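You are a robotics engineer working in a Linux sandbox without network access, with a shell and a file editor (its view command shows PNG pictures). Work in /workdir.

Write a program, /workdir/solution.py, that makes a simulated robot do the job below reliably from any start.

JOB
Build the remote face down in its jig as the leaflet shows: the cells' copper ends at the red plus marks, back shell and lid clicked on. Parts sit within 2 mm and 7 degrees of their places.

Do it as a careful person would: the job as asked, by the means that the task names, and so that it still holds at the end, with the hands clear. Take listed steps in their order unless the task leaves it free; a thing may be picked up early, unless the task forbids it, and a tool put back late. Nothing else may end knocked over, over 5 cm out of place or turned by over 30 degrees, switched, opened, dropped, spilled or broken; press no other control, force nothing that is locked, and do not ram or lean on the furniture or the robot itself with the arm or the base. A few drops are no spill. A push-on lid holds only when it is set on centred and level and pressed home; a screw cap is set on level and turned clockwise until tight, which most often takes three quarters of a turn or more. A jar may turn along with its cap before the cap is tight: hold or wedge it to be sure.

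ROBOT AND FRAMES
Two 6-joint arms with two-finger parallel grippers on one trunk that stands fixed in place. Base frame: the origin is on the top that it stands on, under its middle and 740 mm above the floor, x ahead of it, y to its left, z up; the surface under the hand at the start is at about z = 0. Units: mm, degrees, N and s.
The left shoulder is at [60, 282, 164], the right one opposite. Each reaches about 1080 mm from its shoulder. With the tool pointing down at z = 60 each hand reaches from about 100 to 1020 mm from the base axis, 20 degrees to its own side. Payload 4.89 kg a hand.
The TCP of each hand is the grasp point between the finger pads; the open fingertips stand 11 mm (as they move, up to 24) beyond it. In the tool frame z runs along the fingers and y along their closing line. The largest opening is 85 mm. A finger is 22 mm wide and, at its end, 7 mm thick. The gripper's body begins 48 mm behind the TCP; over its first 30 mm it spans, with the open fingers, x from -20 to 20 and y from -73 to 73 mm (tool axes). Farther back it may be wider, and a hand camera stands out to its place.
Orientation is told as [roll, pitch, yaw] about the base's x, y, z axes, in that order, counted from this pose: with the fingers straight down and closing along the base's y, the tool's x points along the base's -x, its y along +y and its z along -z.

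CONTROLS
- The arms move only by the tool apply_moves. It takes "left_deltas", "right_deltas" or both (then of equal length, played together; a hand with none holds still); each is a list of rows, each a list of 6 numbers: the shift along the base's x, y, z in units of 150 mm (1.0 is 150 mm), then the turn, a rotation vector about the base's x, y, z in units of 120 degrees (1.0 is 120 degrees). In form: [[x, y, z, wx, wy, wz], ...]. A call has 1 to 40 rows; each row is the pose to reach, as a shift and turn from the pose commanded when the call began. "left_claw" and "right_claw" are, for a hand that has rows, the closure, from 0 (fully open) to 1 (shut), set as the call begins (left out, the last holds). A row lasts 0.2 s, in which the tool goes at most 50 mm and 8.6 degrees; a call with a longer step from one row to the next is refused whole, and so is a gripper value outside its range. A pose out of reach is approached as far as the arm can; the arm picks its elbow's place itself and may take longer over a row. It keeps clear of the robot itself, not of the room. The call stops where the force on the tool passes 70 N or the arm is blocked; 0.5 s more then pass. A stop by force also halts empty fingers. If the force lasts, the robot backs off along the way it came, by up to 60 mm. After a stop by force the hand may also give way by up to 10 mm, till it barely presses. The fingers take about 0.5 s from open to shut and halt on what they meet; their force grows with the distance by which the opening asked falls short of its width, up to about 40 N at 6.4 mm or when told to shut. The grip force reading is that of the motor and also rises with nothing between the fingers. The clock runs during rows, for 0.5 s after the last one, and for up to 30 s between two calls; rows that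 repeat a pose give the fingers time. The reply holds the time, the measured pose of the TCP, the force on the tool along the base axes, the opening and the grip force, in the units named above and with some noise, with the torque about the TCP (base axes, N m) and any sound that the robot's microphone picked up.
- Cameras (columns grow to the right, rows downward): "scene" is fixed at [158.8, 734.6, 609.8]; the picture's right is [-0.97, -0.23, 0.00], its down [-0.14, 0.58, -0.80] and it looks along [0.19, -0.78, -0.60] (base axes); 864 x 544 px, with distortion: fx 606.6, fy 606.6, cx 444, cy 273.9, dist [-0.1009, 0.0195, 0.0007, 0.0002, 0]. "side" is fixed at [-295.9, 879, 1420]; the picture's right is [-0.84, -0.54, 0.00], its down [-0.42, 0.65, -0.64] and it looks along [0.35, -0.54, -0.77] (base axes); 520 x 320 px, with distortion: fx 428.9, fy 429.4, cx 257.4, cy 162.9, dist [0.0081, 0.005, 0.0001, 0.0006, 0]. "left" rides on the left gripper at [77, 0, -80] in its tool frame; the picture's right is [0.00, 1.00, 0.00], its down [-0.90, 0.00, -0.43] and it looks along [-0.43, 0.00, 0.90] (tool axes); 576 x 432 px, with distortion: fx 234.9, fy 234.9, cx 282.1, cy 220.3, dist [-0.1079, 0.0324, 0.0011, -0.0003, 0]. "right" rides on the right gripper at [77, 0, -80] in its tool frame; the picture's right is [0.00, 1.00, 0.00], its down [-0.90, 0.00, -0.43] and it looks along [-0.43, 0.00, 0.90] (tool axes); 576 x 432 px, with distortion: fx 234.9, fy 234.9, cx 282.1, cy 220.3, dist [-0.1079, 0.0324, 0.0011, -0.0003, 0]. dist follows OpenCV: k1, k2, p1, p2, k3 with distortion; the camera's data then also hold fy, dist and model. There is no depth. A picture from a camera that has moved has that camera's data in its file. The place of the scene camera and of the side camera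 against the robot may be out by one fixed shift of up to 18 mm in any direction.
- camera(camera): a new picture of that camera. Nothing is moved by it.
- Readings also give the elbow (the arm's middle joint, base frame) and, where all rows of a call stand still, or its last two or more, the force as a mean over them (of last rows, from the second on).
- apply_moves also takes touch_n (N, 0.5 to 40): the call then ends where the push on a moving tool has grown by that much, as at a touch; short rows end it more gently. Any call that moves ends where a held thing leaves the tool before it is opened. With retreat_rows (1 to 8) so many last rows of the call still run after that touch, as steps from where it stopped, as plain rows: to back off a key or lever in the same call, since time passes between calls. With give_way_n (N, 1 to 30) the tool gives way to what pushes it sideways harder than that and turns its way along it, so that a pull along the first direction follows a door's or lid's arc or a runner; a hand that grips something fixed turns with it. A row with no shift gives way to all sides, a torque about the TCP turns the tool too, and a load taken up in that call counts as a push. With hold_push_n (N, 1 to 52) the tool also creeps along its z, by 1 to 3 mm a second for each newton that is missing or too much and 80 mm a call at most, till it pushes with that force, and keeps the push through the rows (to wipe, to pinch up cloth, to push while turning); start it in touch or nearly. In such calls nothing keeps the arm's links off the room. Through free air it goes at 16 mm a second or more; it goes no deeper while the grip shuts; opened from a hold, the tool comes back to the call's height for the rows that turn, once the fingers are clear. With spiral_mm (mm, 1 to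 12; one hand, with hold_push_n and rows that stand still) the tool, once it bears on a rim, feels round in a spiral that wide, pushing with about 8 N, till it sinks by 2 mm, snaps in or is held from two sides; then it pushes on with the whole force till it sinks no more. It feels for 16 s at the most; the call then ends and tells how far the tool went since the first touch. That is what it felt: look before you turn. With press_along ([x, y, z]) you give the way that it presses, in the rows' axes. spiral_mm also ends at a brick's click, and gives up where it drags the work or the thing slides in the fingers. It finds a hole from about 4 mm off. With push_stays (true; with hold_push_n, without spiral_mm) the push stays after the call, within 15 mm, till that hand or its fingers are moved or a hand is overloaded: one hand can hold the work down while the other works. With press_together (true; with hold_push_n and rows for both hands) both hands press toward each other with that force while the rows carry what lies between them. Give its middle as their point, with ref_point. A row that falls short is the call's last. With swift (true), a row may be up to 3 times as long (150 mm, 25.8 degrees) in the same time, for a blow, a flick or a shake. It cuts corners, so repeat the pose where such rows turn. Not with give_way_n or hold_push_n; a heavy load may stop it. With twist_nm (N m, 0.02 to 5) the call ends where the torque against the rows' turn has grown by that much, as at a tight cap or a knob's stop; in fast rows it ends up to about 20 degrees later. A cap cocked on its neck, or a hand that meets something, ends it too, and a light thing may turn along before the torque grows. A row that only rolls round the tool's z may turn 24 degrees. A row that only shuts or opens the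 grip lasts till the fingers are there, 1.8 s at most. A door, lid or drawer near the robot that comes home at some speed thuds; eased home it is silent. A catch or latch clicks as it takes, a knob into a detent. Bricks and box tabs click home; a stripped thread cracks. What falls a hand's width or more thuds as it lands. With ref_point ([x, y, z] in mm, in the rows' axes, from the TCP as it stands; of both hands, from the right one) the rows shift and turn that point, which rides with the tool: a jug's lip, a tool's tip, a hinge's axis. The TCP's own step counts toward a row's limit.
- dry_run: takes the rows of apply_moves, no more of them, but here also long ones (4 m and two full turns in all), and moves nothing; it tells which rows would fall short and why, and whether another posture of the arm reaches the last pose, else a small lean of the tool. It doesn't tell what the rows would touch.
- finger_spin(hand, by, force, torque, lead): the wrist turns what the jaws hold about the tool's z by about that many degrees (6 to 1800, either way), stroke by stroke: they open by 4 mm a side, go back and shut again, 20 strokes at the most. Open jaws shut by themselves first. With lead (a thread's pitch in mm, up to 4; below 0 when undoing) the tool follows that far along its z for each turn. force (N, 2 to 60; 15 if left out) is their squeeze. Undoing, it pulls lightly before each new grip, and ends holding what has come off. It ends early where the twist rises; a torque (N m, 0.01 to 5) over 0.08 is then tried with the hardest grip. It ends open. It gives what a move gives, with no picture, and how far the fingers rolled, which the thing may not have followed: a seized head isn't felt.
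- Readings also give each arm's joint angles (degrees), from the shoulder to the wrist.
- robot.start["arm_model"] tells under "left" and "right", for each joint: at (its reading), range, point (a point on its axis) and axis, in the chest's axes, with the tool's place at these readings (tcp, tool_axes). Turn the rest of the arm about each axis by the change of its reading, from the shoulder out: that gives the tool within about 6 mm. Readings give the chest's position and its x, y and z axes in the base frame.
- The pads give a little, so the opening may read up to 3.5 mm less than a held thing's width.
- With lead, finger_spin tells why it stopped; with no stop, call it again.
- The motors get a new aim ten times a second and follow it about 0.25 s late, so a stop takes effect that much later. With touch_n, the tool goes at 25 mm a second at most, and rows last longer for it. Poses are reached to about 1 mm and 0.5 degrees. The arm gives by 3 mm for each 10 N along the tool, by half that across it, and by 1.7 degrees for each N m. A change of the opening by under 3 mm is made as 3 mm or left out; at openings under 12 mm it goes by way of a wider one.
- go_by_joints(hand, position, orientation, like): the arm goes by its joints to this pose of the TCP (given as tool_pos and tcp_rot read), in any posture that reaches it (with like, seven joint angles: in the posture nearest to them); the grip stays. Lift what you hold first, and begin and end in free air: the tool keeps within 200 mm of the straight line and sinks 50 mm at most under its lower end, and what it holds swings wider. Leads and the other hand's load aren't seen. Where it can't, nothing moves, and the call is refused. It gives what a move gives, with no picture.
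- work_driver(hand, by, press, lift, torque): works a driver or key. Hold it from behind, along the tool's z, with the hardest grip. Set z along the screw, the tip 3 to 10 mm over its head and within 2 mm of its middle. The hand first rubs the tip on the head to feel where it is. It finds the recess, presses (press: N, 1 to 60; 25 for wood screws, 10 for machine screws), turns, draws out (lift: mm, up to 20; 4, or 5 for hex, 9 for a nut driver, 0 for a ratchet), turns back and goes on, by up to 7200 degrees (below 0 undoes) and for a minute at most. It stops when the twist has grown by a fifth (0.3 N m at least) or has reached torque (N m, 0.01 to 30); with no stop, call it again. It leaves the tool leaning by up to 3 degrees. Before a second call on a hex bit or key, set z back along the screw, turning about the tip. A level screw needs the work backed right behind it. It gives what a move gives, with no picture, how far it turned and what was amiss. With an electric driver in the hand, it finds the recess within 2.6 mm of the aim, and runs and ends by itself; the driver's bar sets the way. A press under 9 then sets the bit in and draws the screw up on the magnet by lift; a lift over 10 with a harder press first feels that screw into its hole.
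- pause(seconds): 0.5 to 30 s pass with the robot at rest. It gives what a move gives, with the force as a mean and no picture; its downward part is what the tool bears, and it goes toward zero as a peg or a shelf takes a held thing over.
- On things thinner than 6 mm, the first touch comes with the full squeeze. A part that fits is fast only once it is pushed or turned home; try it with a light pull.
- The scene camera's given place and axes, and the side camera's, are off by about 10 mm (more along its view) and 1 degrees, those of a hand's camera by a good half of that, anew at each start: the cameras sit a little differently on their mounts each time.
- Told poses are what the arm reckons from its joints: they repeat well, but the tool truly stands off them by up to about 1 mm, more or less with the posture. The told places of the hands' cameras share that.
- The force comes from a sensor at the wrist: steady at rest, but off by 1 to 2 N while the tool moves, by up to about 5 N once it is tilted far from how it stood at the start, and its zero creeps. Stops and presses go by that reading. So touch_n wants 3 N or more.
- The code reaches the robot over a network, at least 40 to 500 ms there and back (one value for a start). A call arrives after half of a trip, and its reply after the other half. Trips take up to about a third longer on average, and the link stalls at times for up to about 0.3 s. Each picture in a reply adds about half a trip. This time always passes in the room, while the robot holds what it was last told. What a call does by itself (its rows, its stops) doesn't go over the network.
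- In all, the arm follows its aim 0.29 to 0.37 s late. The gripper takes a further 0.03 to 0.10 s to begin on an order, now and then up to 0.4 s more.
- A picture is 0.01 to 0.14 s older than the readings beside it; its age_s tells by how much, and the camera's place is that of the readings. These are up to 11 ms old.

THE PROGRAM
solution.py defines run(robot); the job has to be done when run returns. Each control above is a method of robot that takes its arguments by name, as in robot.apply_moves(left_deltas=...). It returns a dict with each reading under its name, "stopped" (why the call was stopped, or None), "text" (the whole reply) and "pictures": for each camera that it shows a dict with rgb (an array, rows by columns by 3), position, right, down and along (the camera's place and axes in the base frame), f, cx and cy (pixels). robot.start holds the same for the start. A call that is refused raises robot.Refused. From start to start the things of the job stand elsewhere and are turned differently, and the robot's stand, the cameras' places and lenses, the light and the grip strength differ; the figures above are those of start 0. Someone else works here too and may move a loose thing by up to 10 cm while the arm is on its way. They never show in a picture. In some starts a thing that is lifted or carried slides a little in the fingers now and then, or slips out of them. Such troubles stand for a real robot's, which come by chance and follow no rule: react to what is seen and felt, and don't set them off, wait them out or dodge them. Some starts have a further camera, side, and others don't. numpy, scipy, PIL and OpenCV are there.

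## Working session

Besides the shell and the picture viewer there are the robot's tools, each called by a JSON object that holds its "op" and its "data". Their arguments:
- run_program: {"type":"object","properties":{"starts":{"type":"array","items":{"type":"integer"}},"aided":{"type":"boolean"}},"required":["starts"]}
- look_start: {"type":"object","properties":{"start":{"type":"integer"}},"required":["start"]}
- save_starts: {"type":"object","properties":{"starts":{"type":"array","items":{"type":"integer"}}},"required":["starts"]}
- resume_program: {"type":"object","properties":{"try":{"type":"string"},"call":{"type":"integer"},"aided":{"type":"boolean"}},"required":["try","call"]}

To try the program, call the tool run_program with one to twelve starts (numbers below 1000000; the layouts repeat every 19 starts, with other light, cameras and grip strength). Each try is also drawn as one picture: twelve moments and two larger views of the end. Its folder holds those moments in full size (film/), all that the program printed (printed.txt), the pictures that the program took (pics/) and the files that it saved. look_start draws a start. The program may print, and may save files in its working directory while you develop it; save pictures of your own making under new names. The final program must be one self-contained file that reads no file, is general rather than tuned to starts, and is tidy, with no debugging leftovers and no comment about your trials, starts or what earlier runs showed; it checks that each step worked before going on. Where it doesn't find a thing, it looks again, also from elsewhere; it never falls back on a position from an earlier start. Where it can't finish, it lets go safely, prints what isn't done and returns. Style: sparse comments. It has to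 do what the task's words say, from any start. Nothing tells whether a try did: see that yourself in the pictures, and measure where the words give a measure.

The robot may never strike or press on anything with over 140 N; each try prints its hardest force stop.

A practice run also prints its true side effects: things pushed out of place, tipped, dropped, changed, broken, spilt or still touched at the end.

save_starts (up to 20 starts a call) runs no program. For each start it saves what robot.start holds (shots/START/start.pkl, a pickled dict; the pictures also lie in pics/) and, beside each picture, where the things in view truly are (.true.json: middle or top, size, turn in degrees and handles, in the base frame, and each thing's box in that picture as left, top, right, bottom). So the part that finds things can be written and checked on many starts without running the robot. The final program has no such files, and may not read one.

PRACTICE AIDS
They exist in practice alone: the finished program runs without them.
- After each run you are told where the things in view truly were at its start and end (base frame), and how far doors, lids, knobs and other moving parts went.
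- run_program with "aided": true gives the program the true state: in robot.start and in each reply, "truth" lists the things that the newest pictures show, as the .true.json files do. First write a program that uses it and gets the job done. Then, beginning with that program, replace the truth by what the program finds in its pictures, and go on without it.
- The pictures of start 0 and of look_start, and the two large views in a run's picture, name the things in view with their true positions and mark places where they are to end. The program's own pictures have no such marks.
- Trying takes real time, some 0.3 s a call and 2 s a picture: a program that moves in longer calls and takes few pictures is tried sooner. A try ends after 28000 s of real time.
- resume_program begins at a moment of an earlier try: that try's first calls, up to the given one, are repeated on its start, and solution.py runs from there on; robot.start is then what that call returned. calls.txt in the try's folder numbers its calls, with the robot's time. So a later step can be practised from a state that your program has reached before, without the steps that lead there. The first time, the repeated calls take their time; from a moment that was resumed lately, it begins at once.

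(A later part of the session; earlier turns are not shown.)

```bash
cd /workdir; cat src/p4*.py
```

```text
# ---------------------------------------------------------------- arms

SHOULDER_Z, UPPER_ARM, FOREARM, WRIST_LENGTH, WRIST_OFFSET = 164.0, 425.0, 392.0, 242.0, 134.0
ROW_SHIFT, ROW_TURN = 40.0, 8.0
TRAVEL_Z, STANDS_Z, CARRY_GAP = 47.0, 17.0, 7.0
DETOURS = [(0, 0, 0), (70, 0, 0), (-70, 0, 0), (150, 0, 0), (-150, 0, 0), (0, 100, 0), (0, -100, 0),
           (0, 0, 150), (70, 0, 200), (-100, 0, 200)]


def tool_at(x, y, z, yaw=0.0, lean=0.0):
    """A tool pose; a positive lean swings the fingers toward the camera's side."""
    return pose(x, y, z, yaw, lean) @ DOWN


def split_turn(T):
    """A tool's turn about the vertical, and the tilt (rotation vector) that remains."""
    upright = T @ DOWN
    yaw = yaw_of(upright)
    return yaw, untwist(pose(yaw=-yaw) @ upright)[3:]


def chain(a, b, radius, n):
    return np.c_[np.linspace(a, b, n), np.full(n, radius)]


def gap_between(balls, others):
    return (norm(balls[:, None, :3] - others[:, :3]) - balls[:, None, 3] - others[:, 3]).min()


def backed(T, distance):
    """A tool pose drawn back along its own axis."""
    return T @ pose(z=-distance)


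MAST = np.vstack([chain((0, 0, 20), (0, 0, 100), 60, 3), chain((0, 0, 130), (0, 0, 700), -2, 30),
                  chain((-60, 0, 130), (-60, 0, 1000), 20, 30)])


class Link:
    """Passes calls to the robot and keeps its newest readings."""

    def __init__(self, robot):
        self.robot = robot
        self.readings = dict(robot.start)
        self.clicks = 0

    def base(self, name):
        return np.array(self.readings['arm_model'][name]['point'][0][:2])

    def call(self, control, **arguments):
        try:
            reply = getattr(self.robot, control)(**arguments)
        except self.robot.Refused as refusal:
            raise Stuck(f'{control} was refused: {refusal}')
        self.readings.update(reply)
        self.clicks += 'snap' in str(reply.get('heard'))
        return reply


class Room:
    """What the arms must keep clear of. Until it has been seen, they stay close to their bases."""

    def __init__(self, bases, things=list):
        self.bases, self.things = bases, things
        self.left, self.right, self.front = 500.0, -520.0, 600.0
        self.leaflet, self.leaflet_boxes = pose(525, yaw=-90), LEAFLET.boxes * [3, 3, 1, 1, 1, 1]

    def widen(self, view):
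        x, y, _ = table_points(view).T
        if len(x) > 500:
            self.left, self.right = max(self.left, np.sort(y)[-5]), min(self.right, np.sort(y)[5])
            self.front = max(self.front, np.sort(x)[-5])

    def holds(self, points):
        x, y = points[:, 0], points[:, 1]
        off_bases = np.minimum(*(norm(points[:, :2] - base) for base in self.bases)) > 85
        return off_bases & (x > 20) & (x < self.front - 10) & (y > self.right + 10) & (y < self.left - 10)

    def clearance(self, balls):
        p, radius = balls[:, :3], balls[:, 3]
        leaflet = distance_to(apply(inv(self.leaflet), p), self.leaflet_boxes)
        return (np.minimum.reduce([p[:, 1] - self.right, self.front - p[:, 0], leaflet]) - radius).min()


class Hand:
    def __init__(self, link, room, name):
        self.link, self.room, self.name = link, room, name
        self.side = 1 if name == 'left' else -1
        self.base = link.base(name)
        self.plinth = chain((*self.base, 0), (*self.base, 80), 92, 3)
        self.mount = NOMINAL_MOUNT.copy()
        self.other = None
        self.grip = None
        self.load = None
        self.rest = pose(*self.base, 0, -62 * self.side) @ tool_at(235, -WRIST_OFFSET * self.side, 700)

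    def read(self, what):
        return np.array(self.link.readings[f'{self.name}_{what}'], float)

    @property
    def tool(self):
        roll, pitch, yaw = self.read('tcp_rot')
        return pose(*self.read('tool_pos'), yaw, pitch, roll) @ DOWN

    @property
    def opening(self):
        return float(self.read('gripper_width'))

    @property
    def holding(self):
        return abs(self.opening - self.grip.width) < 1.6

    def heading(self, T):
        d = T[:2, 3] - WRIST_LENGTH * T[:2, 2] - self.base
        return np.degrees(np.arctan2(d[1], d[0]) + self.side * np.arcsin(min(1.0, WRIST_OFFSET / norm(d))))

    def wrist_turn(self, T):
        return wrap(split_turn(T)[0] - self.heading(T))

    def arm_balls(self, T):
        """Balls (x, y, z, radius) that cover the arm with its tool at T, or None out of reach."""
        h = np.radians(self.heading(T))
        ahead, inward = np.array([np.cos(h), np.sin(h), 0]), self.side * np.array([np.sin(h), -np.cos(h), 0])
        shoulder = np.r_[self.base, SHOULDER_Z]
        wrist = T[:3, 3] - WRIST_LENGTH * T[:3, 2]
        link = self.side * np.cross(inward, T[:3, 2])
        knuckle = wrist - 100 * link / norm(link)
        out, up = (knuckle - shoulder) @ ahead, knuckle[2] - SHOULDER_Z
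        span = np.hypot(out, up)
        roll = np.degrees(np.arctan2(link @ T[:3, 1], -link @ T[:3, 0]))
        if span > UPPER_ARM + FOREARM - 6 or norm(wrist[:2] - self.base) < 226 or abs(roll) > 170 or norm(link) < 0.25:
            return None
        lift = np.arctan2(out, up) - np.arccos((UPPER_ARM ** 2 + span ** 2 - FOREARM ** 2) / (2 * UPPER_ARM * span))
        elbow = shoulder + UPPER_ARM * (np.sin(lift) * ahead + [0, 0, np.cos(lift)])
        end = knuckle - WRIST_OFFSET * inward
        return np.vstack([chain(shoulder - [0, 0, 140], shoulder + [0, 0, 20], 62, 4),
                          chain(shoulder, shoulder + 155 * inward, 60, 4),
                          chain(shoulder + 138 * inward, elbow + 138 * inward, 50, 8),
                          chain(elbow + 25 * inward, elbow + 147 * inward, 58, 3), chain(elbow, end, 42, 8),
                          chain(end - 15 * inward, knuckle, 42, 4), chain(knuckle, wrist, 42, 3),
                          chain(wrist - 20 * T[:3, 2], T[:3, 3] - 80 * T[:3, 2], 42, 5)])

    def hand_balls(self, T, opening):
        y, tip = opening / 2, tip_reach(opening)
        balls = [(77, 0, -92, 32), (45, 0, -105, 30)]
        for s in (1, -1):
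            balls += [(0, s * (y + 4), tip - 8, 13), (0, s * (y + 8), tip - 28, 16), (0, s * (y + 14), tip - 48, 22),
                      (0, s * (y / 2 + 28), -50, 24)]
        if self.load:
            model, held = self.load
            balls += [(*p, 3) for p in apply(held, model.corners)]
        balls = np.array(balls, float)
        return np.c_[apply(T, balls[:, :3]), balls[:, 3]]

    def clearance(self, T, opening=None, other_at=None):
        """Room to spare with the tool at T; below zero where the pose can't be taken."""
        arm = self.arm_balls(T)
        if arm is None:
            return -np.inf
        hand = self.hand_balls(T, self.opening if opening is None else opening)
        other = self.other.arm_balls(self.other.tool if other_at is None else other_at)
        body = np.vstack([MAST, self.other.plinth] + ([] if other is None else [other + [0, 0, 0, 9]]))
        balls = np.vstack([arm, hand])
        overhead = np.vstack([arm[8:-5], hand[:2]])
        return min(self.room.clearance(balls), gap_between(balls, body), (overhead[:, 2] - overhead[:, 3]).min() - 25,
                   gap_between(np.vstack([arm[-8:], hand]), np.vstack([self.plinth, arm[:16] + [0, 0, 0, 9]])))

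    def between(self, A, B, step=ROW_SHIFT, turn=ROW_TURN, detour=(0, 0, 0)):
        """Poses from A to B; the wrist turns the way that keeps it off its stop."""
        (yaw_a, tilt_a), (yaw_b, tilt_b) = split_turn(A), split_turn(B)
        way, swing = B[:3, 3] - A[:3, 3], wrap(yaw_b - yaw_a)
        if norm(way[:2]) > 30 or abs(swing) > 10:
            swing = self.heading(B) + self.wrist_turn(B) - self.heading(A) - self.wrist_turn(A)
        t = np.linspace(0, 1, 101)[:, None]
        curve = A[:3, 3] + t * way + np.sin(np.pi * t) * detour
        speed = 100 * norm(np.diff(curve, axis=0)).max()
        n = int(np.ceil(max(speed / step, np.hypot(swing, norm(tilt_b - tilt_a)) / turn, 1)))
        return [pose(*(A[:3, 3] + t * way + np.sin(np.pi * t) * np.array(detour)), yaw_a + t * swing)
                @ twist(np.r_[0, 0, 0, tilt_a + t * (tilt_b - tilt_a)]) @ DOWN for t in np.arange(1, n + 1) / n]

    def underside(self, T):
        """Points of the gripper and its load that may come near the bench."""
        model, held = self.load
        points = [lattice(box, 60) for box in gripper_boxes(self.grip.width)] + [lattice([-42, 42, -42, 42, -280, -150], 45)]
        return apply(T, np.vstack(points + [apply(held, model.hull)]))

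    def lift(self, T):
        """How far T has to be raised to pass over what lies on the bench. A load is kept low, so that it can't fall far."""
        if not self.load:
            return max(0.0, TRAVEL_Z - apply(T, patch(-PAD_HALF, PAD_HALF, -20, 20, tip_reach(0), 2, 2))[:, 2].min())
        points = self.underside(T) - [0, 0, CARRY_GAP]
        return max(STANDS_Z - points[:, 2].min(), lift_over(points, self.room.things(), 12))

    def raised(self, T):
        return shifted(T, z=self.lift(T))

    def ways_across(self, A, B):
        """Yields paths from A to B; a load goes beside the work rather than along over it."""
        ways = (self.between(A, B, ROW_SHIFT * (0.6 if self.load else 1), detour=detour) for detour in DETOURS)
        if self.load and norm(B[:2, 3] - A[:2, 3]) > 100:
            things = self.room.things()
            beside = self.between(A, B, 0.7 * ROW_SHIFT, detour=np.r_[(B - A)[:2, 3] / 4 + [70, 0], 0])

            def exposure(way):
                return sum(lift_over((T @ self.load[1])[None, :3, 3] * [1, 1, 0], things, 10) > 0 for T in way)
            ways = itertools.chain(sorted([next(ways), beside], key=exposure), ways)
        for way in ways:
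            lifts = ndimage.maximum_filter1d([self.lift(T) for T in [A] + way], 3)
            yield [shifted(T, z=z) for T, z in zip([A] + way, lifts)]

    def route(self, goal, start=None, other_at=None, opening=None):
        """Poses that lead up, across and down to the goal, or None where every way is blocked."""
        start = self.tool if start is None else start
        A, B = self.raised(start), self.raised(goal)
        ends = min(self.clearance(T, opening, other_at) for T in (A, B))
        best, most = None, min(0.0, self.clearance(A, opening, other_at) - 1)
        for across in self.ways_across(A, B):
            room = min(self.clearance(T, opening, other_at) for T in across[1:])
            if room > most:
                best, most = across, room
            if room >= min(25, ends - 3):
                break
        if best is None:
            return None
        up = self.between(start, best[0], 15) if best[0][2, 3] > start[2, 3] + 0.5 else []
        down = self.between(best[-1], goal, 15) if best[-1][2, 3] > goal[2, 3] + 0.01 else []
        return up + best[1:] + down

    @staticmethod
    def rows(start, poses):
        rows, turn = [], np.zeros(3)
        for T in poses:
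            short = untwist(T @ inv(start))[3:]
            turn = min((short, short * (1 - 360 / max(norm(short), 1e-6))), key=lambda way: norm(way - turn))
            rows.append([*((T[:3, 3] - start[:3, 3]) / 150), *(turn / 120)])
        return rows

    def reaches(self, opening, *routes):
        """Asks the robot whether the arm gets along these routes; wide open fingers may be what hinders it."""
        if not all(routes):
            return False
        poses = [T for route in routes for T in route[::-max(1, len(route) // 8)][::-1]]
        if 'every row is in reach' in self.link.call('dry_run', **{self.name + '_deltas': self.rows(self.tool, poses)})['text']:
            return True
        if self.opening < opening + 8:
            return False
        self.open_to(opening)
        return self.reaches(FULL_OPENING, *routes)

    def play(self, poses, opening=None, **options):
        """Runs through the poses; returns why it was stopped, or None."""
        if opening is not None:
            options[self.name + '_claw'] = float(np.clip(1 - opening / FULL_OPENING, 0, 1))
        start = self.tool
        while poses:
            n = next((i for i, T in enumerate(poses[:40]) if turn_between(start, T) > 170), 40)
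            stopped = self.link.call('apply_moves', **{self.name + '_deltas': self.rows(start, poses[:n])}, **options)['stopped']
            if stopped:
                return stopped
            start, poses = poses[:n][-1], poses[n:]
        return None

    def follow(self, poses, opening=None):
        stopped = self.play(poses + poses[-1:], opening)
        if stopped:
            raise Stuck(stopped)
        if norm(self.tool[:3, 3] - poses[-1][:3, 3]) > 6:
            raise Stuck(f'the {self.name} arm fell short')

    def move(self, goal, step=15.0, opening=None):
        self.follow(self.between(self.tool, goal, step), opening)

    def travel(self, goal, opening=None):
        start = self.tool
        near = norm(goal[:2, 3] - start[:2, 3]) < 8 and turn_between(goal, start) < 15
        poses = self.between(start, goal, 15) if near else self.route(goal, opening=opening)
        if poses is None:
            raise Stuck(f'the {self.name} arm has no free way')
        self.follow(poses, opening)

    def feel(self, goal, force, step=3.0, opening=None):
        """Moves till the push has grown by the force; tells whether it has."""
        stopped = self.play(self.between(self.tool, goal, step) + [goal], opening, touch_n=force)
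        if stopped and 'as much as was asked' not in stopped:
            raise Stuck(stopped)
        return bool(stopped)

    def joggle(self, radii, force, lead=()):
        """Bears down lightly and moves in small circles, so that a caught part drops into its guides."""
        middle = lead[-1] if lead else self.tool
        circles = [shifted(middle, *radius * way) for radius in radii for way in compass(10)]
        stopped = self.play([*lead, *circles, *[middle] * 4], hold_push_n=force, press_along=[0, 0, -1])
        if stopped:
            raise Stuck(stopped)

    def open_to(self, opening):
        self.play([self.tool] * 2, opening)

    def release(self):
        self.open_to(self.grip.width + 3)
        self.load = None
        self.move(shifted(self.tool, z=12), 5)

    def look(self):
        return View(self.link.call('camera', camera=self.name)['pictures'][self.name], self)

    def looking_at(self, target, distance, yaw=0.0, lean=CAMERA_LEAN):
        """The tool pose that has the target on the camera's axis."""
        T = tool_at(0, 0, 0, yaw, lean)
        return shifted(T, *(target - apply(T @ self.mount, [0, 0, distance])))
```

```bash
cd /workdir; sed -n 1,340p src/p5*.py
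```

```text
# ---------------------------------------------------------------- the job

def note(*words):
    pass


PUT, HAND_OVER, TURN_OVER, DRAG = 'put', 'hand over', 'turn over', 'drag'


class Grip:
    """A tool pose in a part's frame, the part's width there, and how far under it the jaws are told to shut."""

    def __init__(self, tips, width, squeeze, cost, use):
        self.tool = backed(tips, tip_reach(width))
        self.width, self.squeeze, self.cost, self.use = width, squeeze, cost, use
        self.on_table = use in (HAND_OVER, TURN_OVER)


def top_grips(tips, width, squeeze=7.0, sidestep=0.0, cost=0.0, use=PUT):
    """Upright grips and, for places that the arm can't reach upright, leaning ones."""
    grips = []
    for flip, lean in itertools.product((0, 180), (0, 15, -15, 26, -26, 36)):
        rise = abs(np.tan(np.radians(lean))) * (PAD_HALF - sidestep)
        leaning = tips @ pose(yaw=flip) @ tool_at(sidestep * np.sign(lean), 0, rise, 0, lean)
        grips.append(Grip(leaning, width, squeeze, cost + 40 * abs(lean), use))
    return grips


def pokes(step, T):
    """Ways to set the shut fingertips on top of a part, however it lies."""
    x, y, _ = apply(T, [step.press_x or step.model.middle[0], 0, step.model.middle[2]])
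    top = apply(T, step.model.corners)[:, 2].max()
    return [grip for yaw in (0, 45, 90, 135) for grip in top_grips(inv(T) @ pose(x, y, top, yaw), 0.0, sidestep=8, use=DRAG)]


def end_grips(model):
    """Grips on the ends of a thin part that lies flat; they leave its upper half free."""
    return [Grip(pose(-up * model.high[0], 0, 4.5 - PAD_HALF, pitch=90 * up) @ tool_at(0, 0, 0, 90 + 90 * up),
                 2 * model.high[1], 4.0, 0, HAND_OVER) for up in (1, -1)]


def turning_grips(model):
    """Grips on an end of a part that lies upside down; the more they lean, the farther it can be turned."""
    grips = []
    for quarter, lean in itertools.product(range(4), (-30, -15, 0)):
        length, width = model.high[quarter % 2], 2 * model.high[1 - quarter % 2]
        corner = pose(z=model.high[2]) @ UPSIDE_DOWN @ pose(yaw=90 * quarter) @ tool_at(-0.75 * length, 0, lean / 30, 0, lean)
        grips.append(Grip(corner @ pose(-PAD_HALF), width, 5.0, 30 * (30 + lean + width - 2 * model.high[:2].min()), TURN_OVER))
    return grips


class Step:
    """A part's seat in the jig and its grips.

    Counted from the seat, the part meets its guides at the height `entry` and is within them under `inside`.
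    With a lead it comes down that far beside its seat, to pass the window.
    """

    def __init__(self, model, seat, grips, entry, inside, press_x=0.0, lead=0.0, clicks=False):
        self.model, self.seat, self.grips = model, seat, grips
        self.entry, self.inside, self.press_x, self.lead, self.clicks = entry, inside, press_x, lead, clicks


CELL_GRIPS = top_grips(pose(z=-1.7), 10.5, sidestep=8)
STEPS = [
    Step(DISPLAY, pose(45, 0, 11), top_grips(pose(), 34, 4) + top_grips(pose(yaw=90), 36, 4, cost=400), 3.0, 1.0),
    Step(BUTTON, pose(9, 0, 11),
         top_grips(pose(-4, 0, -0.6), 28, 4) + top_grips(pose(0, 0, -0.6, 90), 13, 4, cost=700), 4.0, 2.0, -4),
    Step(MAT, pose(-31.2, 0, 11), top_grips(pose(z=-1), 38, 4) + top_grips(pose(0, 0, -1, 90), 50, 4, cost=400), 3.0, 1.0),
    Step(WINDOW, pose(74, 0, 11), top_grips(pose(0, 0, 6, 90), 4.6) + end_grips(WINDOW), 5.0, 3.0),
    Step(BOARD, pose(-1, 0, 16.1),
         [grip for yaw in (0, 45, 90, 135) for grip in top_grips(pose(3, 0, 3.2, yaw), 12, cost=3 * yaw)], 3.9, 1.2, 3),
    Step(BACK, pose(0, 0, 16), top_grips(pose(5, 0, 5), 50.4), 6.5, 3.2, 5, lead=1.8, clicks=True),
    Step(PLATE, pose(-68.05, 0, 21), top_grips(pose(0, 0, 4.8, 90), 3) + end_grips(PLATE), 5.7, 3.7),
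    Step(CELL, pose(-44, 9.5, 26.25), CELL_GRIPS, 9.5, 7.5),
    Step(CELL, pose(-44, -9.5, 26.25, 180), CELL_GRIPS, 9.5, 7.5),
    Step(LID, pose(-46.4, 0, 24.3),
         top_grips(pose(z=3), 50.2) + top_grips(pose(0, 0, 5.5, 90), 60, cost=900), 4.0, 2.6, clicks=True),
]
NUDGES = [(0, 0), (0.8, 0), (-0.8, 0), (0, 0.8), (0, -0.8)]
PLUS_MARK = [(8 + x, y, -5.2) for x, y in 1.5 * compass(4)]
ATTEMPTS = 14
SEATED = 1.3
OPEN_TABLE = np.array([405.0, 0, 0])
DRAG_LENGTH = 45.0
TURNING_LEAN = 80.0
WRIST_SAG = 1.3

# Where the camera is held over the bench, on the hand's own side: x, y, height and yaw.
OVERVIEWS = [(320, 260, 350, 0), (320, 120, 330, 0), (320, 200, 300, -60)]
SWEEP = [(330, y, 230, -90) for y in (0, 150, 300, 440)] + [(330, 400, 350, -90)]
CLOSE_SWEEP = [(x, y, 190, yaw) for x, yaw in ((230, -45), (370, -125), (530, -90)) for y in range(-40, 600, 125)]


class Job:
    def __init__(self, robot):
        self.link = Link(robot)
        self.room = Room([self.link.base(name) for name in ('left', 'right')], self.things)
        self.left, self.right = (Hand(self.link, self.room, name) for name in ('left', 'right'))
        self.left.other, self.right.other = self.right, self.left
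        self.hand = None
        self.jig = {}
        self.places = {}
        self.stands = []
        self.disturbed = False
        self.misses = []
        self.setbacks = []
        self.placed = []

    def use(self, hand):
        if hand is not self.hand:
            hand.other.travel(hand.other.rest, FULL_OPENING)
            self.hand = hand

    def look(self, tag):
        return self.hand.look()

    def work(self):
        """The jig and the parts in it, each with its pose in the jig."""
        return [(JIG, pose())] + [(step.model, step.seat) for step in self.placed]

    def screens(self):
        return [(model, self.jig[self.hand] @ at) for model, at in self.work()]

    def things(self):
        """What a carried part has to pass over, as boxes with their frames."""
        waiting = [step.model.footprint(self.places[step]) for step in STEPS[len(self.placed) + 1:] if step in self.places]
        return [(model.boxes, T) for model, T in self.screens()] + waiting

    # ---- getting to know the bench

    def survey(self):
        for hand in (self.left, self.right):
            hand.move(shifted(hand.tool, z=max(0.0, 340 - hand.tool[2, 3])), 40)
            hand.move(tool_at(380, 250 * hand.side, 340), 40)
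        views = []
        for hand in (self.right, self.left):
            self.use(hand)
            self.calibrate()
            views += self.sweep(SWEEP)
        self.room.leaflet, self.room.leaflet_boxes = find_leaflet(views), LEAFLET.boxes
        note('room', self.room.leaflet, self.room.left, self.room.right, self.room.front)
        for step in sorted(STEPS, key=lambda step: (step.model in (WINDOW, PLATE), -np.prod(step.model.high - step.model.low))):
            self.spot(step, views)
        self.stands = [(np.array([[-70, 70, -70, 70, 0, STANDS_Z]]), pose(*T[:2, 3])) for T in self.places.values() if T[2, 3] > 10]

    def sweep(self, lookouts):
        hand, views = self.hand, []
        for x, y, height, yaw in lookouts:
            goal = hand.looking_at(np.array([x, y * hand.side, 0]), height, yaw * hand.side)
            route = hand.route(goal, opening=FULL_OPENING)
            if hand.reaches(FULL_OPENING, route):
                hand.follow(route, FULL_OPENING)
                views.append(self.look('low'))
                if height > 300:
                    self.room.widen(views[-1])
        return views

    def calibrate(self):
        """Finds the jig, and from three views of it how the camera sits on the hand."""
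        hand = self.hand
        for lookout in OVERVIEWS:
            score, jig = max(map(find_jig, self.sweep([lookout])), key=first, default=(0, None))
            note('overview', score, jig)
            if score < RECOGNISED:
                continue
            views = []
            for yaw, lean, distance in ((0, CAMERA_LEAN, 175), (70 * hand.side, 0, 165), (-70 * hand.side, 0, 165)):
                hand.travel(hand.looking_at(jig[:3, 3] * [1, 1, 0], distance, yaw, lean))
                views.append(self.look('calib'))
            scores, poses = zip(*map(find_jig, views))
            note('close', np.array(scores), *poses)
            if min(scores) > RECOGNISED and max(turn_between(T, poses[0]) for T in poses) < 10:
                self.jig[hand], quality = fit_mount(hand, views, poses)
                note('calib', hand.name, self.jig[hand], quality, untwist(inv(NOMINAL_MOUNT) @ hand.mount))
                if quality > 0.4:
                    return
                hand.mount = NOMINAL_MOUNT
        raise Stuck('the jig was not found')

    # ---- finding a part

    def doubts(self, step):
        return ([(model, T, 2.0 if model is step.model else 0.2) for model, T in self.screens()]
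                + [(other.model, T, 2.0 if other.model is step.model else 0.8) for other, T in self.places.items() if other is not step]
                + [(step.model, T, 0.25) for T in self.misses])

    def spot(self, step, views):
        """Looks for the part in these views and notes its place."""
        score, T, view = recognise(step.model, views, self.doubts(step))
        note('spot', step.model.name, score, T)
        if score > RECOGNISED - 0.1:
            others = [other for other in views if other is not view and other.shows(step.model, T)]
            self.places[step] = settle_on(step.model, T, [view] + others[:2])[1]
            note('at', self.places[step], len(others))
        return step in self.places

    def find(self, step, near=None):
        """Looks round the place where the part was, and then all over the bench."""
        if near is not None:
            x, y = near[:2, 3]
            if y * self.hand.side < -150:
                self.use(self.hand.other)
            x, y = np.clip(x, 300, 400), min(y * self.hand.side, 480)
            if self.spot(step, self.sweep([(x, y - 100, 230, -90), (x, y, 230, -90)])):
                return
        for lookouts in (SWEEP, CLOSE_SWEEP):
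            for hand in (self.hand, self.hand.other):
                self.use(hand)
                if self.spot(step, self.sweep(lookouts)):
                    return
        self.misses = []
        raise Lost('it is nowhere to be seen')

    def locate(self, step, views):
        """Updates the part's place from close views; returns those views that show it there."""
        model, before = step.model, self.places.pop(step)
        score, T, _ = recognise(model, views[-1:], self.doubts(step), [before])
        note('seen', score, T)
        if score < RECOGNISED - 0.3:
            self.misses.append(before)
            self.find(step, before)
            return []
        score, T = settle_on(model, T, views[-1:], self.screens())
        if len(views) > 1:
            pair = [views[-1], max(views[:-1], key=lambda view: norm((view.camera - views[-1].camera)[:3, 3]))]
            joint, U = max(settle_on(model, T, pair, self.screens(), self.disturbed),
                           settle_on(model, before, pair, self.screens()), key=first)
            note('joint', joint, score)
            T, views = (U, views) if joint > max(score - 0.25, RECOGNISED - 0.1) else (T, views[-1:])
        if model.lies_flat(T):
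            ways = (T, model.half_turned(T, 'roll'))
            T = min(ways, key=lambda U: turn_between(U, before) - 360 * cramped(model, U, views[0]))
        self.places[step] = T
        note('part', T, len(views))
        return views

    # ---- taking a part

    def meeting_pose(self, hand):
        return tool_at(375, 20 * hand.side, 90, -90 * hand.side, -45)

    def off_seat(self, step, T):
        """How far the part is from its seat, and by how much it is turned from it."""
        seat = self.jig[self.hand] @ step.seat
        return norm(T[:2, 3] - seat[:2, 3]), min(turn_between(T @ same, seat) for same in step.model.symmetries)

    def failures(self, T):
        """The hands and widths of the grips that have failed on the part at this place."""
        return [(hand, grip.width) for hand, grip, place in self.setbacks if norm(place[:2, 3] - T[:2, 3]) < 10]

    def options(self, step, T):
        """Yields the ways to take the part or, where that keeps failing, to drag it."""
        failures = self.failures(T)
        widths = [width for _, width in failures]
        distance, turn = self.off_seat(step, T)
        reluctance = -500 if distance < 2.5 and turn < 8 and not failures else 2200 - 900 * np.count_nonzero(widths)
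        grips = turning_grips(step.model) if step.model.posture(T) == OVERTURNED else step.grips
        ways = [(grip, T @ same) for grip in grips for same in step.model.symmetries] + [(grip, T) for grip in pokes(step, T)]
        for hand, (grip, U) in itertools.product((self.left, self.right), ways):
            take, seat = U @ grip.tool, self.jig[hand] @ step.seat
            if take[2, 2] > -0.6:
                continue
            put = {PUT: seat @ grip.tool, HAND_OVER: self.meeting_pose(hand)}.get(grip.use, take)
            room = min(hand.clearance(shifted(V, z=z), grip.width + 14, hand.other.rest) for V in (take, put) for z in (0, 40))
            if room > 0 and self.obstruction(inv(self.jig[hand]) @ take, grip.width) < self.slack(step.model, U, grip):
                cost = (grip.cost + 200 * (hand is not self.hand) + 20 * max(0, 15 - room) + 2 * turn_between(U, seat)
                        + abs(hand.wrist_turn(take)) + abs(hand.wrist_turn(put)) + reluctance * (grip.use == DRAG)
                        + 400 * widths.count(grip.width) + 150 * failures.count((hand, grip.width)))
                yield cost, hand, grip, U, take, put

    def choose(self, step, T):
        """Picks a hand and a grip; returns the grip and the part's pose, renamed if it is alike both ways round."""
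        for _, hand, grip, U, take, put in sorted(self.options(step, T), key=first)[:25]:
            self.use(hand)
            opening = grip.width + 16
            if hand.reaches(opening, hand.route(take, opening=opening), hand.route(put, take, opening=grip.width)):
                hand.grip = grip
                note('chose', hand.name, grip.width, grip.cost, grip.use)
                return grip, U
        self.misses = [miss for miss in self.misses if norm((miss - T)[:2, 3]) > 15] + [self.places.pop(step)]
        raise Stuck('no hand reaches it')

    def step_aside(self, take, target):
        """Takes the camera to where it sees the target from another side than it does from the grip."""
        hand, yaw, narrow = self.hand, split_turn(take)[0], self.hand.grip.width + 16
        places = [tool_at(*take[:3, 3], yaw + turn) for turn in (70, -70, 40, -40)]
        places += [hand.looking_at(target, 150, yaw + turn, lean) for lean in (0, -20) for turn in (70, -70, 40, -40, 120, -120)]
        for U, opening in itertools.product(map(hand.raised, places), (FULL_OPENING, narrow)):
            if hand.clearance(U, opening) > 3 and hand.reaches(opening, hand.route(U, opening=opening), hand.route(take, U, opening=narrow)):
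                return hand.travel(U, opening)
        return hand.travel(hand.raised(take), narrow)

    def examine(self, step):
        """Looks at the part from two sides and ends with the open fingers over it."""
        model, views = step.model, []
        if step not in self.places:
            self.find(step)
        for _ in range(7):
            grip, T = self.choose(step, self.places[step])
            hand, take = self.hand, T @ grip.tool
            views = [view for view in views if view.hand is hand]
            if views:
                hand.travel(self.over(model, T, grip), grip.width + 16)
            else:
                self.step_aside(take, apply(T, model.middle))
            views = self.locate(step, views + [self.look('hover' if views else 'aside')])
            if len(views) > 1:
                U = min((self.places[step] @ same for same in model.symmetries), key=lambda U: turn_between(U, T))
                if norm(U[:3, 3] - T[:3, 3]) < 5 and turn_between(U, T) < 12:
                    return grip, U, views
        raise Stuck('it does not stay in one place')

    @staticmethod
    def headroom(model, T, grip):
        """How far the fingertips are under the part's top when they hold it."""
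        tips = apply(T @ grip.tool, [[x, y * grip.width / 2, tip_reach(grip.width)] for x in (-11, 11) for y in (-1, 1)])
        return apply(T, model.corners)[:, 2].max() - tips[:, 2].min()

    def over(self, model, T, grip):
        """The tool pose from which the fingers come down on the part."""
        take = T @ grip.tool
        along_pads = np.array([0, 0, 1]) - take[2, 1] * take[:3, 1]
        height = self.headroom(model, T, grip) + max(9, 36 - apply(T, model.corners)[:, 2].max())
        return shifted(take, *height * along_pads / along_pads[2])

    def slack(self, model, T, grip):
        """By how much the fingers may stop short of a grip and still hold the part."""
        return 0.33 * self.headroom(model, T, grip) if grip.use != DRAG else np.inf

    def pick(self, model, T, grip):
        hand = self.hand
        if tilt_of(T) < 3 or model is CELL and abs(T[2, 0]) < 0.1:
            T = levelled(T)
        if grip.use == HAND_OVER and abs(T[2, 0]) > 0.97:
            T = at_rest(model, T, pose(z=T[2, 3] + model.middle[2] * T[2, 2], pitch=-90 * np.sign(T[2, 0])), T[:3, 3] + [0, 0, 1e4])
        take = T @ grip.tool
        hand.travel(self.over(model, T, grip), grip.width + 12)
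```

```bash
cd /workdir; sed -n 341,700p src/p5*.py; cat dev/aid.py
```

```text
        if hand.feel(shifted(take, z=-2 * grip.on_table), 5, opening=grip.width + 6):
            note('touched on the way down', hand.tool[2, 3] - take[2, 3], self.slack(model, T, grip))
            if hand.tool[2, 3] - take[2, 3] > self.slack(model, T, grip) + grip.on_table:
                raise Stuck('something is in the way of the fingers')
        if not self.close_on(model, T):
            raise Stuck('the fingers did not get it')

    def drag(self, model, T, grip, motion):
        """Moves the part along with a light push of the shut fingertips on its top."""
        hand, top = self.hand, T @ grip.tool
        hand.travel(self.over(model, T, grip), 0)
        if not hand.feel(shifted(top, z=apply(T, model.middle)[2] - apply(T, model.corners)[:, 2].max() - 3), 4, 2):
            raise Stuck('it is not under the fingers')
        goal = motion @ hand.tool
        goal[2, 3] = hand.tool[2, 3]
        hand.joggle((1.2,), 3, hand.between(hand.tool, goal, 2, 3))
        note('dragged', untwist(inv(goal) @ hand.tool))
        hand.move(shifted(hand.tool, z=13), 8)

    def drag_clear(self, step, T, grip, views):
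        """Drags a part that can't be gripped where it lies toward the open table."""
        inward = OPEN_TABLE - T[:3, 3]

        def merit(way):
            return (sum(bareness(step.model, T, view, way) for view in views) + 0.1 * way @ inward / max(norm(inward), 100)
                    - (self.hand.clearance(shifted(T @ grip.tool, *DRAG_LENGTH * way), 0) < 3))
        motion = pose(*DRAG_LENGTH * max(np.c_[compass(16), np.zeros(16)], key=merit))
        note('drag', motion)
        self.drag(step.model, T, grip, motion)
        self.places[step] = self.landing(step.model, motion @ T)

    def landing(self, model, T):
        """Where a part that is let go at T is to be expected."""
        U = model.grounded(T)
        points = np.vstack([model.corners, model.edges[:, :3]])
        return shifted(U, z=self.lift_over_work(apply(inv(self.jig[self.hand]) @ U, points)))

    def bare_spots(self):
        """Places on the open table, the freest first."""
        taken = np.array([T[:3, 3] for _, T in self.things() + self.stands])
        spots = [OPEN_TABLE + [x, y, 0] for x in (0, 30) for y in range(-90, 91, 30)]
        return sorted(spots, key=lambda spot: 0.5 * spot[0] - norm(taken - spot).min())

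    def set_down(self, hand):
        """Puts what the hand holds on bare table; returns the part's pose."""
        model, held = hand.load
        tool = tool_at(0, 0, 0, split_turn(hand.tool)[0]) if hand.grip.on_table else hand.tool
        goal = shifted(tool, *self.bare_spots()[0] - apply(tool @ held, model.middle))
        hand.travel(hand.raised(goal))
        hand.feel(shifted(goal, z=-4), 5)
        T = hand.tool @ held
        hand.release()
        return T

    def turning_poses(self):
        """Poses with the tool nearly level and as low as it can be, the best first."""
        hand, poses = self.hand, []
        for (rank, spot), yaw in itertools.product(enumerate(self.bare_spots()), range(-180, 180, 15)):
            T = tool_at(*spot, yaw, TURNING_LEAN)
            points = hand.underside(T)
            T = shifted(T, z=2 + max(-points[:, 2].min(), lift_over(points, self.things() + self.stands, 5)))
            room = min(hand.clearance(T), hand.clearance(hand.raised(T)))
            if room > 0:
                poses.append((T[2, 3] + 0.5 * rank + 0.3 * max(0, 20 - room), T))
        return [T for _, T in sorted(poses, key=first)]

    def turn_over(self, step):
        """Swings the held part up past the vertical and lets it tip onto its right side."""
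        hand, (model, held) = self.hand, self.hand.load
        for T in self.turning_poses()[:12]:
            route = hand.route(shifted(T, z=12))
            if hand.reaches(FULL_OPENING, route, [T]):
                hand.follow(route)
                hand.feel(T, 8)
                note('turning', T @ DOWN, hand.tool @ held)
                hand.play([hand.tool] * 5, hand.grip.width + 12)
                hand.load = None
                self.places[step] = model.grounded(pose(*apply(T @ held, model.middle), yaw_of(T @ pose(pitch=70) @ held)))
                return hand.move(shifted(hand.tool, z=40), 10)
        self.places[step] = self.set_down(hand)
        raise Stuck('there is no room to turn it over')

    def close_on(self, model, T):
        """Shuts the fingers on the part; tells whether they have it."""
        hand, grip = self.hand, self.hand.grip
        hand.open_to(max(0.0, grip.width - grip.squeeze))
        note('grip', untwist(inv(T @ grip.tool) @ hand.tool), hand.opening, hand.read('finger_force'), hand.read('ft_force'))
        hand.load = (model, inv(hand.tool) @ T) if hand.holding else None
        return hand.holding

    def watch_load(self, view):
        model, held = self.hand.load
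        if not self.hand.holding:
            raise Stuck('it slipped out of the fingers')
        now, quality = track(model, held, view)
        self.hand.load = model, now
        note('held', untwist(now @ inv(held)), quality, self.hand.opening)

    def hand_over(self, step):
        """The other hand takes the part by its top."""
        giver, taker, model = self.hand, self.hand.other, step.model
        giver.travel(self.meeting_pose(giver))
        self.watch_load(self.look('offered'))
        giver_tool = self.jig[taker] @ inv(self.jig[giver]) @ giver.tool
        T = giver_tool @ giver.load[1] @ pose(z=-WRIST_SAG)
        grip = max((g for g in step.grips if not g.cost and g.use == PUT), key=lambda g: -(T @ g.tool)[0, 0])
        self.hand, views = taker, []
        taker.travel(backed(T @ grip.tool, 110), grip.width + 16)
        for distance, roll in ((40, 45), (16, 0)):
            taker.move(backed(T @ grip.tool, distance) @ pose(yaw=roll * taker.side))
            views.append(self.look('taking'))
        T, quality = fit_edges(model, T, views, [1.5, 1.5, 0.01, 2, 2, 2], [(finger_model(giver.opening), giver_tool)], T)
        note('offered', untwist(inv(giver_tool @ giver.load[1]) @ T), quality)
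        taker.grip = grip
        for depth in (0.0, 2.3):
            taker.move(backed(T @ grip.tool, 9), opening=grip.width + 12)
            if taker.feel(backed(T @ grip.tool, -0.7 - depth), 5, opening=grip.width + 6):
                note('touched', untwist(inv(T @ grip.tool) @ taker.tool))
            if self.close_on(model, T @ pose(z=-depth)):
                break
        else:
            raise Stuck('the other hand did not get it')
        giver.open_to(giver.opening + 8)
        giver.load = None
        taker.move(backed(taker.tool, 40), 8)
        giver.move(backed(giver.tool, 80))
        giver.travel(giver.rest, FULL_OPENING)
        self.watch_load(self.look('lifted'))

    # ---- putting it in

    def see_jig(self, view):
        hand = self.hand
        model, at = next((item for item in self.work() if item[0] is BACK), (JIG, pose()))
        screens = [screen for screen in self.screens() if screen[0] is not model] + [(hand.load[0], hand.tool @ hand.load[1])]
        T, quality = fit_edges(model, self.jig[hand] @ at, [view], [0.7, 0.7, 0.3, 0.1, 0.1, 0.3], screens)
        note('jig', untwist(inv(self.jig[hand]) @ T @ inv(at)), quality)
        return T @ inv(at)

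    def read_mark(self, step):
        """Turns a cell's seat so that its copper end comes to the plus mark."""
        view = self.look('marks')

        def redness(seat):
            return view.sample(view.likeness('red', 0.7), self.jig[self.hand] @ seat, PLUS_MARK).mean()
        note('marks', redness(step.seat), redness(CELL.half_turned(step.seat, 'yaw')))
        step.seat = max((step.seat, CELL.half_turned(step.seat, 'yaw')), key=redness)

    def lift_over_work(self, points):
        """How far the points, told in the jig's frame, have to be raised to clear the work."""
        return lift_over(points, [(model.boxes, at) for model, at in self.work()])

    def obstruction(self, tool, width):
        """The same for the fingers at a tool pose."""
        if norm(tool[:2, 3]) > 170:
            return 0.0
        soles = [(x, side * (width / 2 + y), tip_reach(width) - rise) for side in (1, -1)
                 for half, thick, rise in ((PAD_HALF, PAD_THICK, 0), (8, 13.5, 4.5))
                 for x in np.linspace(-half, half, 12) for y in np.arange(0.5, thick + 2, 1.0)]
        return self.lift_over_work(apply(tool, soles))

    def put(self, step):
        """Lowers the part into its guides and lets go; one that won't go in is set down to be taken afresh."""
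        hand = self.hand

        def tool(jig, height, x=0.0, y=0.0):
            return jig @ shifted(step.seat, x, y, height) @ inv(hand.load[1])

        def caught():
            note('down', let_go, untwist(inv(jig @ step.seat) @ hand.tool @ hand.load[1]), hand.read('ft_force'))
            return (inv(jig @ step.seat) @ hand.tool @ hand.load[1])[2, 3] > max(let_go + 1.1, step.inside)
        for x, y in NUDGES:
            hand.travel(tool(self.jig[hand], max(step.entry, self.obstruction(tool(pose(), 0), hand.grip.width)) + 7))
            view = self.look('over')
            self.watch_load(view)
            jig = self.see_jig(view)
            let_go = self.obstruction(tool(pose(), 0), hand.grip.width)
            hand.move(tool(jig, max(step.entry, let_go) + 2.5, x + step.lead, y))
            if step.lead and not hand.feel(tool(jig, step.entry - 1.7, x + step.lead, y), 5, 1.5):
                hand.feel(tool(jig, step.entry - 1.7, x, y), 5, 1.5)
            hand.feel(tool(jig, let_go - 0.7 * (let_go == 0), x, y), 7, 1.5)
            if caught():
                hand.joggle((1.0, 1.8), 3.5)
            if not caught():
                hand.release()
                self.places[step] = jig @ step.seat
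                return
        self.places[step] = self.set_down(hand)
        raise Stuck('it does not go in')

    def fingertips(self, step, T, height):
        """The pose of the shut fingers over the part's top."""
        return tool_at(*apply(T, [step.press_x, 0, step.model.high[2]]) + [0, 0, tip_reach(0) + height], split_turn(self.hand.tool)[0])

    def press(self, step, force):
        """Presses on the part; tells how far it then stands proud of its seat."""
        hand, seat = self.hand, self.jig[self.hand] @ step.seat
        hand.move(self.fingertips(step, seat, 7), opening=0)
        touched = hand.feel(self.fingertips(step, seat, -2 - 0.4 * force), force, 2)
        note('press', force, touched, hand.tool[2, 3] - self.fingertips(step, seat, 0)[2, 3], hand.read('ft_force'))
        return hand.tool[2, 3] - self.fingertips(step, seat, 0)[2, 3] if touched else -np.inf

    def clicked(self, step):
        return step.clicks and self.link.clicks > 0

    def finish(self, step):
        """Presses the part home, and checks by touch, sound and sight that it sits as it should."""
        hand, seat = self.hand, self.jig[self.hand] @ step.seat
        hand.move(self.fingertips(step, seat, 13))
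        height = self.press(step, 8)
        if step.clicks and -2 < height < 3:
            for force in (25, 40):
                if not self.clicked(step):
                    height = self.press(step, force)
            if not self.clicked(step):
                hand.play([hand.tool] * 25, hold_push_n=50)
                note('held push', hand.tool[2, 3] - self.fingertips(step, seat, 0)[2, 3], hand.read('ft_force'))
        hand.move(self.fingertips(step, seat, 13))
        hand.move(hand.raised(hand.tool), opening=FULL_OPENING)
        T, quality = fit_edges(step.model, seat, [self.look('pressed')], [1, 1, 0.5, 1, 1, 2], self.screens())
        note('pressed', untwist(inv(seat) @ T), quality)
        seated = -2 < height < (0.8 if step.clicks else SEATED) and quality > 0.3
        if not (seated or self.clicked(step)):
            raise Stuck('it does not sit in its place')

    def back_off(self, step):
        """Brings the hands clear after a mishap."""
        hand = self.hand
        if hand.other.load:
            self.hand = hand.other
            hand.load = None
            hand.open_to(hand.opening + 6)
            hand.move(backed(hand.tool, 60), 8)
            hand.travel(hand.rest, FULL_OPENING)
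            hand = self.hand
        if hand.load and (self.clicked(step) or not hand.holding):
            self.places[step] = self.landing(step.model, hand.tool @ hand.load[1])
            hand.load = None
        if not hand.load:
            hand.open_to(min(FULL_OPENING, hand.opening + 4))
        hand.play(hand.between(hand.tool, hand.raised(hand.tool), 8))

    def attempt(self, step):
        """One go at a step; tells whether the part is in."""
        model = step.model
        if not self.hand.load:
            grip, T, views = self.examine(step)
            if grip.use == DRAG:
                return self.shove(step, T, grip, views)
            if grip.use == HAND_OVER and cramped(model, T, views[0]):
                raise Stuck('something is in the way of the fingers')
            self.pick(model, T, grip)
            self.hand.move(self.hand.raised(self.hand.tool), 8)
            self.watch_load(self.look('lifted'))
        if self.hand.grip.use == TURN_OVER:
            self.turn_over(step)
            return False
        if self.hand.grip.use == HAND_OVER:
            self.hand_over(step)
        self.put(step)
        self.finish(step)
        return True

    def shove(self, step, T, grip, views):
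        """Drags the part onto its seat if that is near, or else into the open; tells whether it is in."""
        distance, turn = self.off_seat(step, T)
        if distance > 25 or turn > 45 or len(self.failures(T)) > 3:
            self.drag_clear(step, T, grip, views)
            self.setbacks.append((self.hand, grip, T))
            return False
        seat = self.jig[self.hand] @ step.seat
        U = min((T @ same for same in step.model.symmetries), key=lambda U: turn_between(U, seat))
        self.drag(step.model, T, grip, levelled(seat) @ inv(levelled(U)))
        self.places[step] = seat
        self.finish(step)
        return True

    def assemble(self, step):
        self.misses, self.setbacks, self.link.clicks = [], [], 0
        reason = None
        for attempt in range(ATTEMPTS):
            self.disturbed = attempt > 0
            try:
                if reason:
                    self.back_off(step)
                if self.clicked(step) or self.attempt(step):
                    return
            except Stuck as trouble:
                note('TROUBLE', trouble)
                self.look('trouble')
                if step in self.places and self.hand.grip:
                    self.setbacks.append((self.hand, self.hand.grip, self.places[step]))
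                reason, before = trouble, reason
                if isinstance(reason, Lost) and isinstance(before, Lost):
                    break
        raise Stuck(f'{step.model.name}: {reason}')

    def build(self):
        for step in STEPS[len(self.placed):]:
            note('==', step.model.name)
            if step.model is CELL:
                self.read_mark(step)
            self.assemble(step)
            self.placed.append(step)
            self.places.pop(step, None)

    def withdraw(self):
        """Sets down what a hand still holds and takes the hands away."""
        for hand in (self.left, self.right):
            if hand.load:
                with contextlib.suppress(Stuck):
                    self.set_down(hand)
        for hand in (self.left, self.right):
            hand.travel(hand.rest)

    def run(self):
        try:
            self.survey()
            self.build()
        except Stuck as trouble:
            note('GAVE UP', trouble)
            print(f'Not done ({trouble}):', ', '.join(step.model.name for step in STEPS[len(self.placed):]))
        try:
            self.withdraw()
        except Stuck as trouble:
            print(f'The hands could not be taken away: {trouble}')


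def run(robot):
    Job(robot).run()


# ======== DEV ========
import pickle, traceback, time, warnings
warnings.simplefilter('ignore')
np.set_printoptions(precision=2, suppress=True, linewidth=170)
LOG = open('log.txt', 'a', buffering=1)
def fmt(w):
    if isinstance(w, np.ndarray) and w.shape == (4, 4):
        e = Rotation.from_matrix(w[:3, :3]).as_euler('xyz', degrees=True)
        return f'<{w[0,3]:.1f} {w[1,3]:.1f} {w[2,3]:.1f} r{e[0]:.1f} p{e[1]:.1f} y{e[2]:.1f}>'
    if isinstance(w, (float, np.floating)): return f'{w:.2f}'
    return str(w)
T0 = time.time(); JOB = [None]
def note(*w):
    print(f'[{NOW[0]}]', *map(fmt, w), *([f'(wall {time.time() - T0:.0f}s, robot {JOB[0].link.readings["time"]:.0f}s)'] if w[0] == '==' else []), file=LOG)
    if w[0] == '==': JOB[0].dump()
NOW = [0]; TIMES = open('times.txt', 'a', buffering=1)
_call = Link.call
def call(self, control, **a):
    t = time.time(); t0 = self.readings['time']
    try: r = _call(self, control, **a)
    finally: NOW[0] += 1
    print(NOW[0], control, 'touch_n' in a, round(self.readings['time'] - t0, 1), round(time.time() - t, 1), file=TIMES)
    if r.get('stopped') and 'as much as was asked' not in r['stopped']: note('STOP', r['stopped'][:150])
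    for k in r:
        if k not in self.robot.start and k not in ('stopped', 'text', 'pictures', 'truth') and control == 'apply_moves' and not any(w in k for w in ('allow a turn', 'mean force', 'stopped in')): note('KEY', k, r[k])
    for l in r.get('text', '').splitlines():
        if l.split(':')[0] not in r and not l.startswith('stopped') and control == 'apply_moves' or 'click' in l or 'thud' in l: note('TEXT', l[:300])
    if control == 'dry_run' and 'every row' not in r['text']: note('DRY', r['text'][:200])
    return r
Link.call = call
TRUE = {'display': 'display', 'key mat': 'key mat', 'power button': 'orange power button', 'red window': 'red window', 'circuit board': 'circuit board',
        'back shell': 'back shell', 'contact plate': 'contact plate', 'cell': 'small black cell', 'battery lid': 'battery lid'}
class Logged(Job):
    def __init__(s, robot):
        super().__init__(robot); s.shots = []; s.states = []; JOB[0] = s
    def state(s):
        return dict(call=NOW[0], placed=len(s.placed), hand=s.hand and s.hand.name, mounts={h.name: h.mount.tolist() for h in (s.left, s.right)}, jig={h.name: T.tolist() for h, T in s.jig.items()},
                    room=[float(s.room.left), float(s.room.right), float(s.room.front), s.room.leaflet.tolist()], places={STEPS.index(k): T.tolist() for k, T in s.places.items()})
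    def dump(s):
        s.states.append(s.state())
        pickle.dump(s.states, open('states.pkl', 'wb'))
    def look(s, tag):
        v = s.hand.look(); tr = s.link.readings.get('truth', [])
        s.shots.append(dict(picture=v.picture, name=s.hand.name, tool=v.tool, opening=v.opening, tag=tag, truth=tr, call=NOW[0], step=len(s.placed),
                            load=s.hand.load and s.hand.load[1], places={STEPS.index(k): T for k, T in s.places.items()}))
        if tag not in ('low', 'calib', 'marks', 'over', 'lifted') and len(s.placed) < 10 and tr:
            m = STEPS[len(s.placed)].model; c = [t for t in tr if t['name'] == TRUE[m.name]]
            t = min(c, key=lambda t: norm(np.array(t['centre']) - v.tool[:3, 3])) if c else None
            note('  true', tag, *((t['centre'], t['yaw'], t['tilt']) if t else ()))
        return v
def run(robot):
    job = Logged(robot)
    try:
        if 'RESUME' in globals():
            R = RESUME; NOW[0] = R['call']
            for h in (job.left, job.right): h.mount = np.array(R['mounts'][h.name]); job.jig[h] = np.array(R['jig'][h.name])
            job.hand = getattr(job, R['hand']); job.placed = STEPS[:R['placed']]
            job.room.left, job.room.right, job.room.front = R['room'][:3]; job.room.leaflet = np.array(R['room'][3]); job.room.leaflet_boxes = LEAFLET.boxes
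            job.places = {STEPS[k]: np.array(T) for k, T in R['places'].items()}
            globals().get('experiment', lambda j: j.build())(job)
        else: globals().get('experiment', lambda j: j.run())(job)
        note('==', 'end')
    except Exception: traceback.print_exc(file=LOG); print('CRASH')
    pickle.dump(dict(shots=job.shots, mounts={h.name: h.mount for h in (job.left, job.right)}, jig={h.name: T for h, T in job.jig.items()}, state=job.state()), open('shots.pkl', 'wb'))
```

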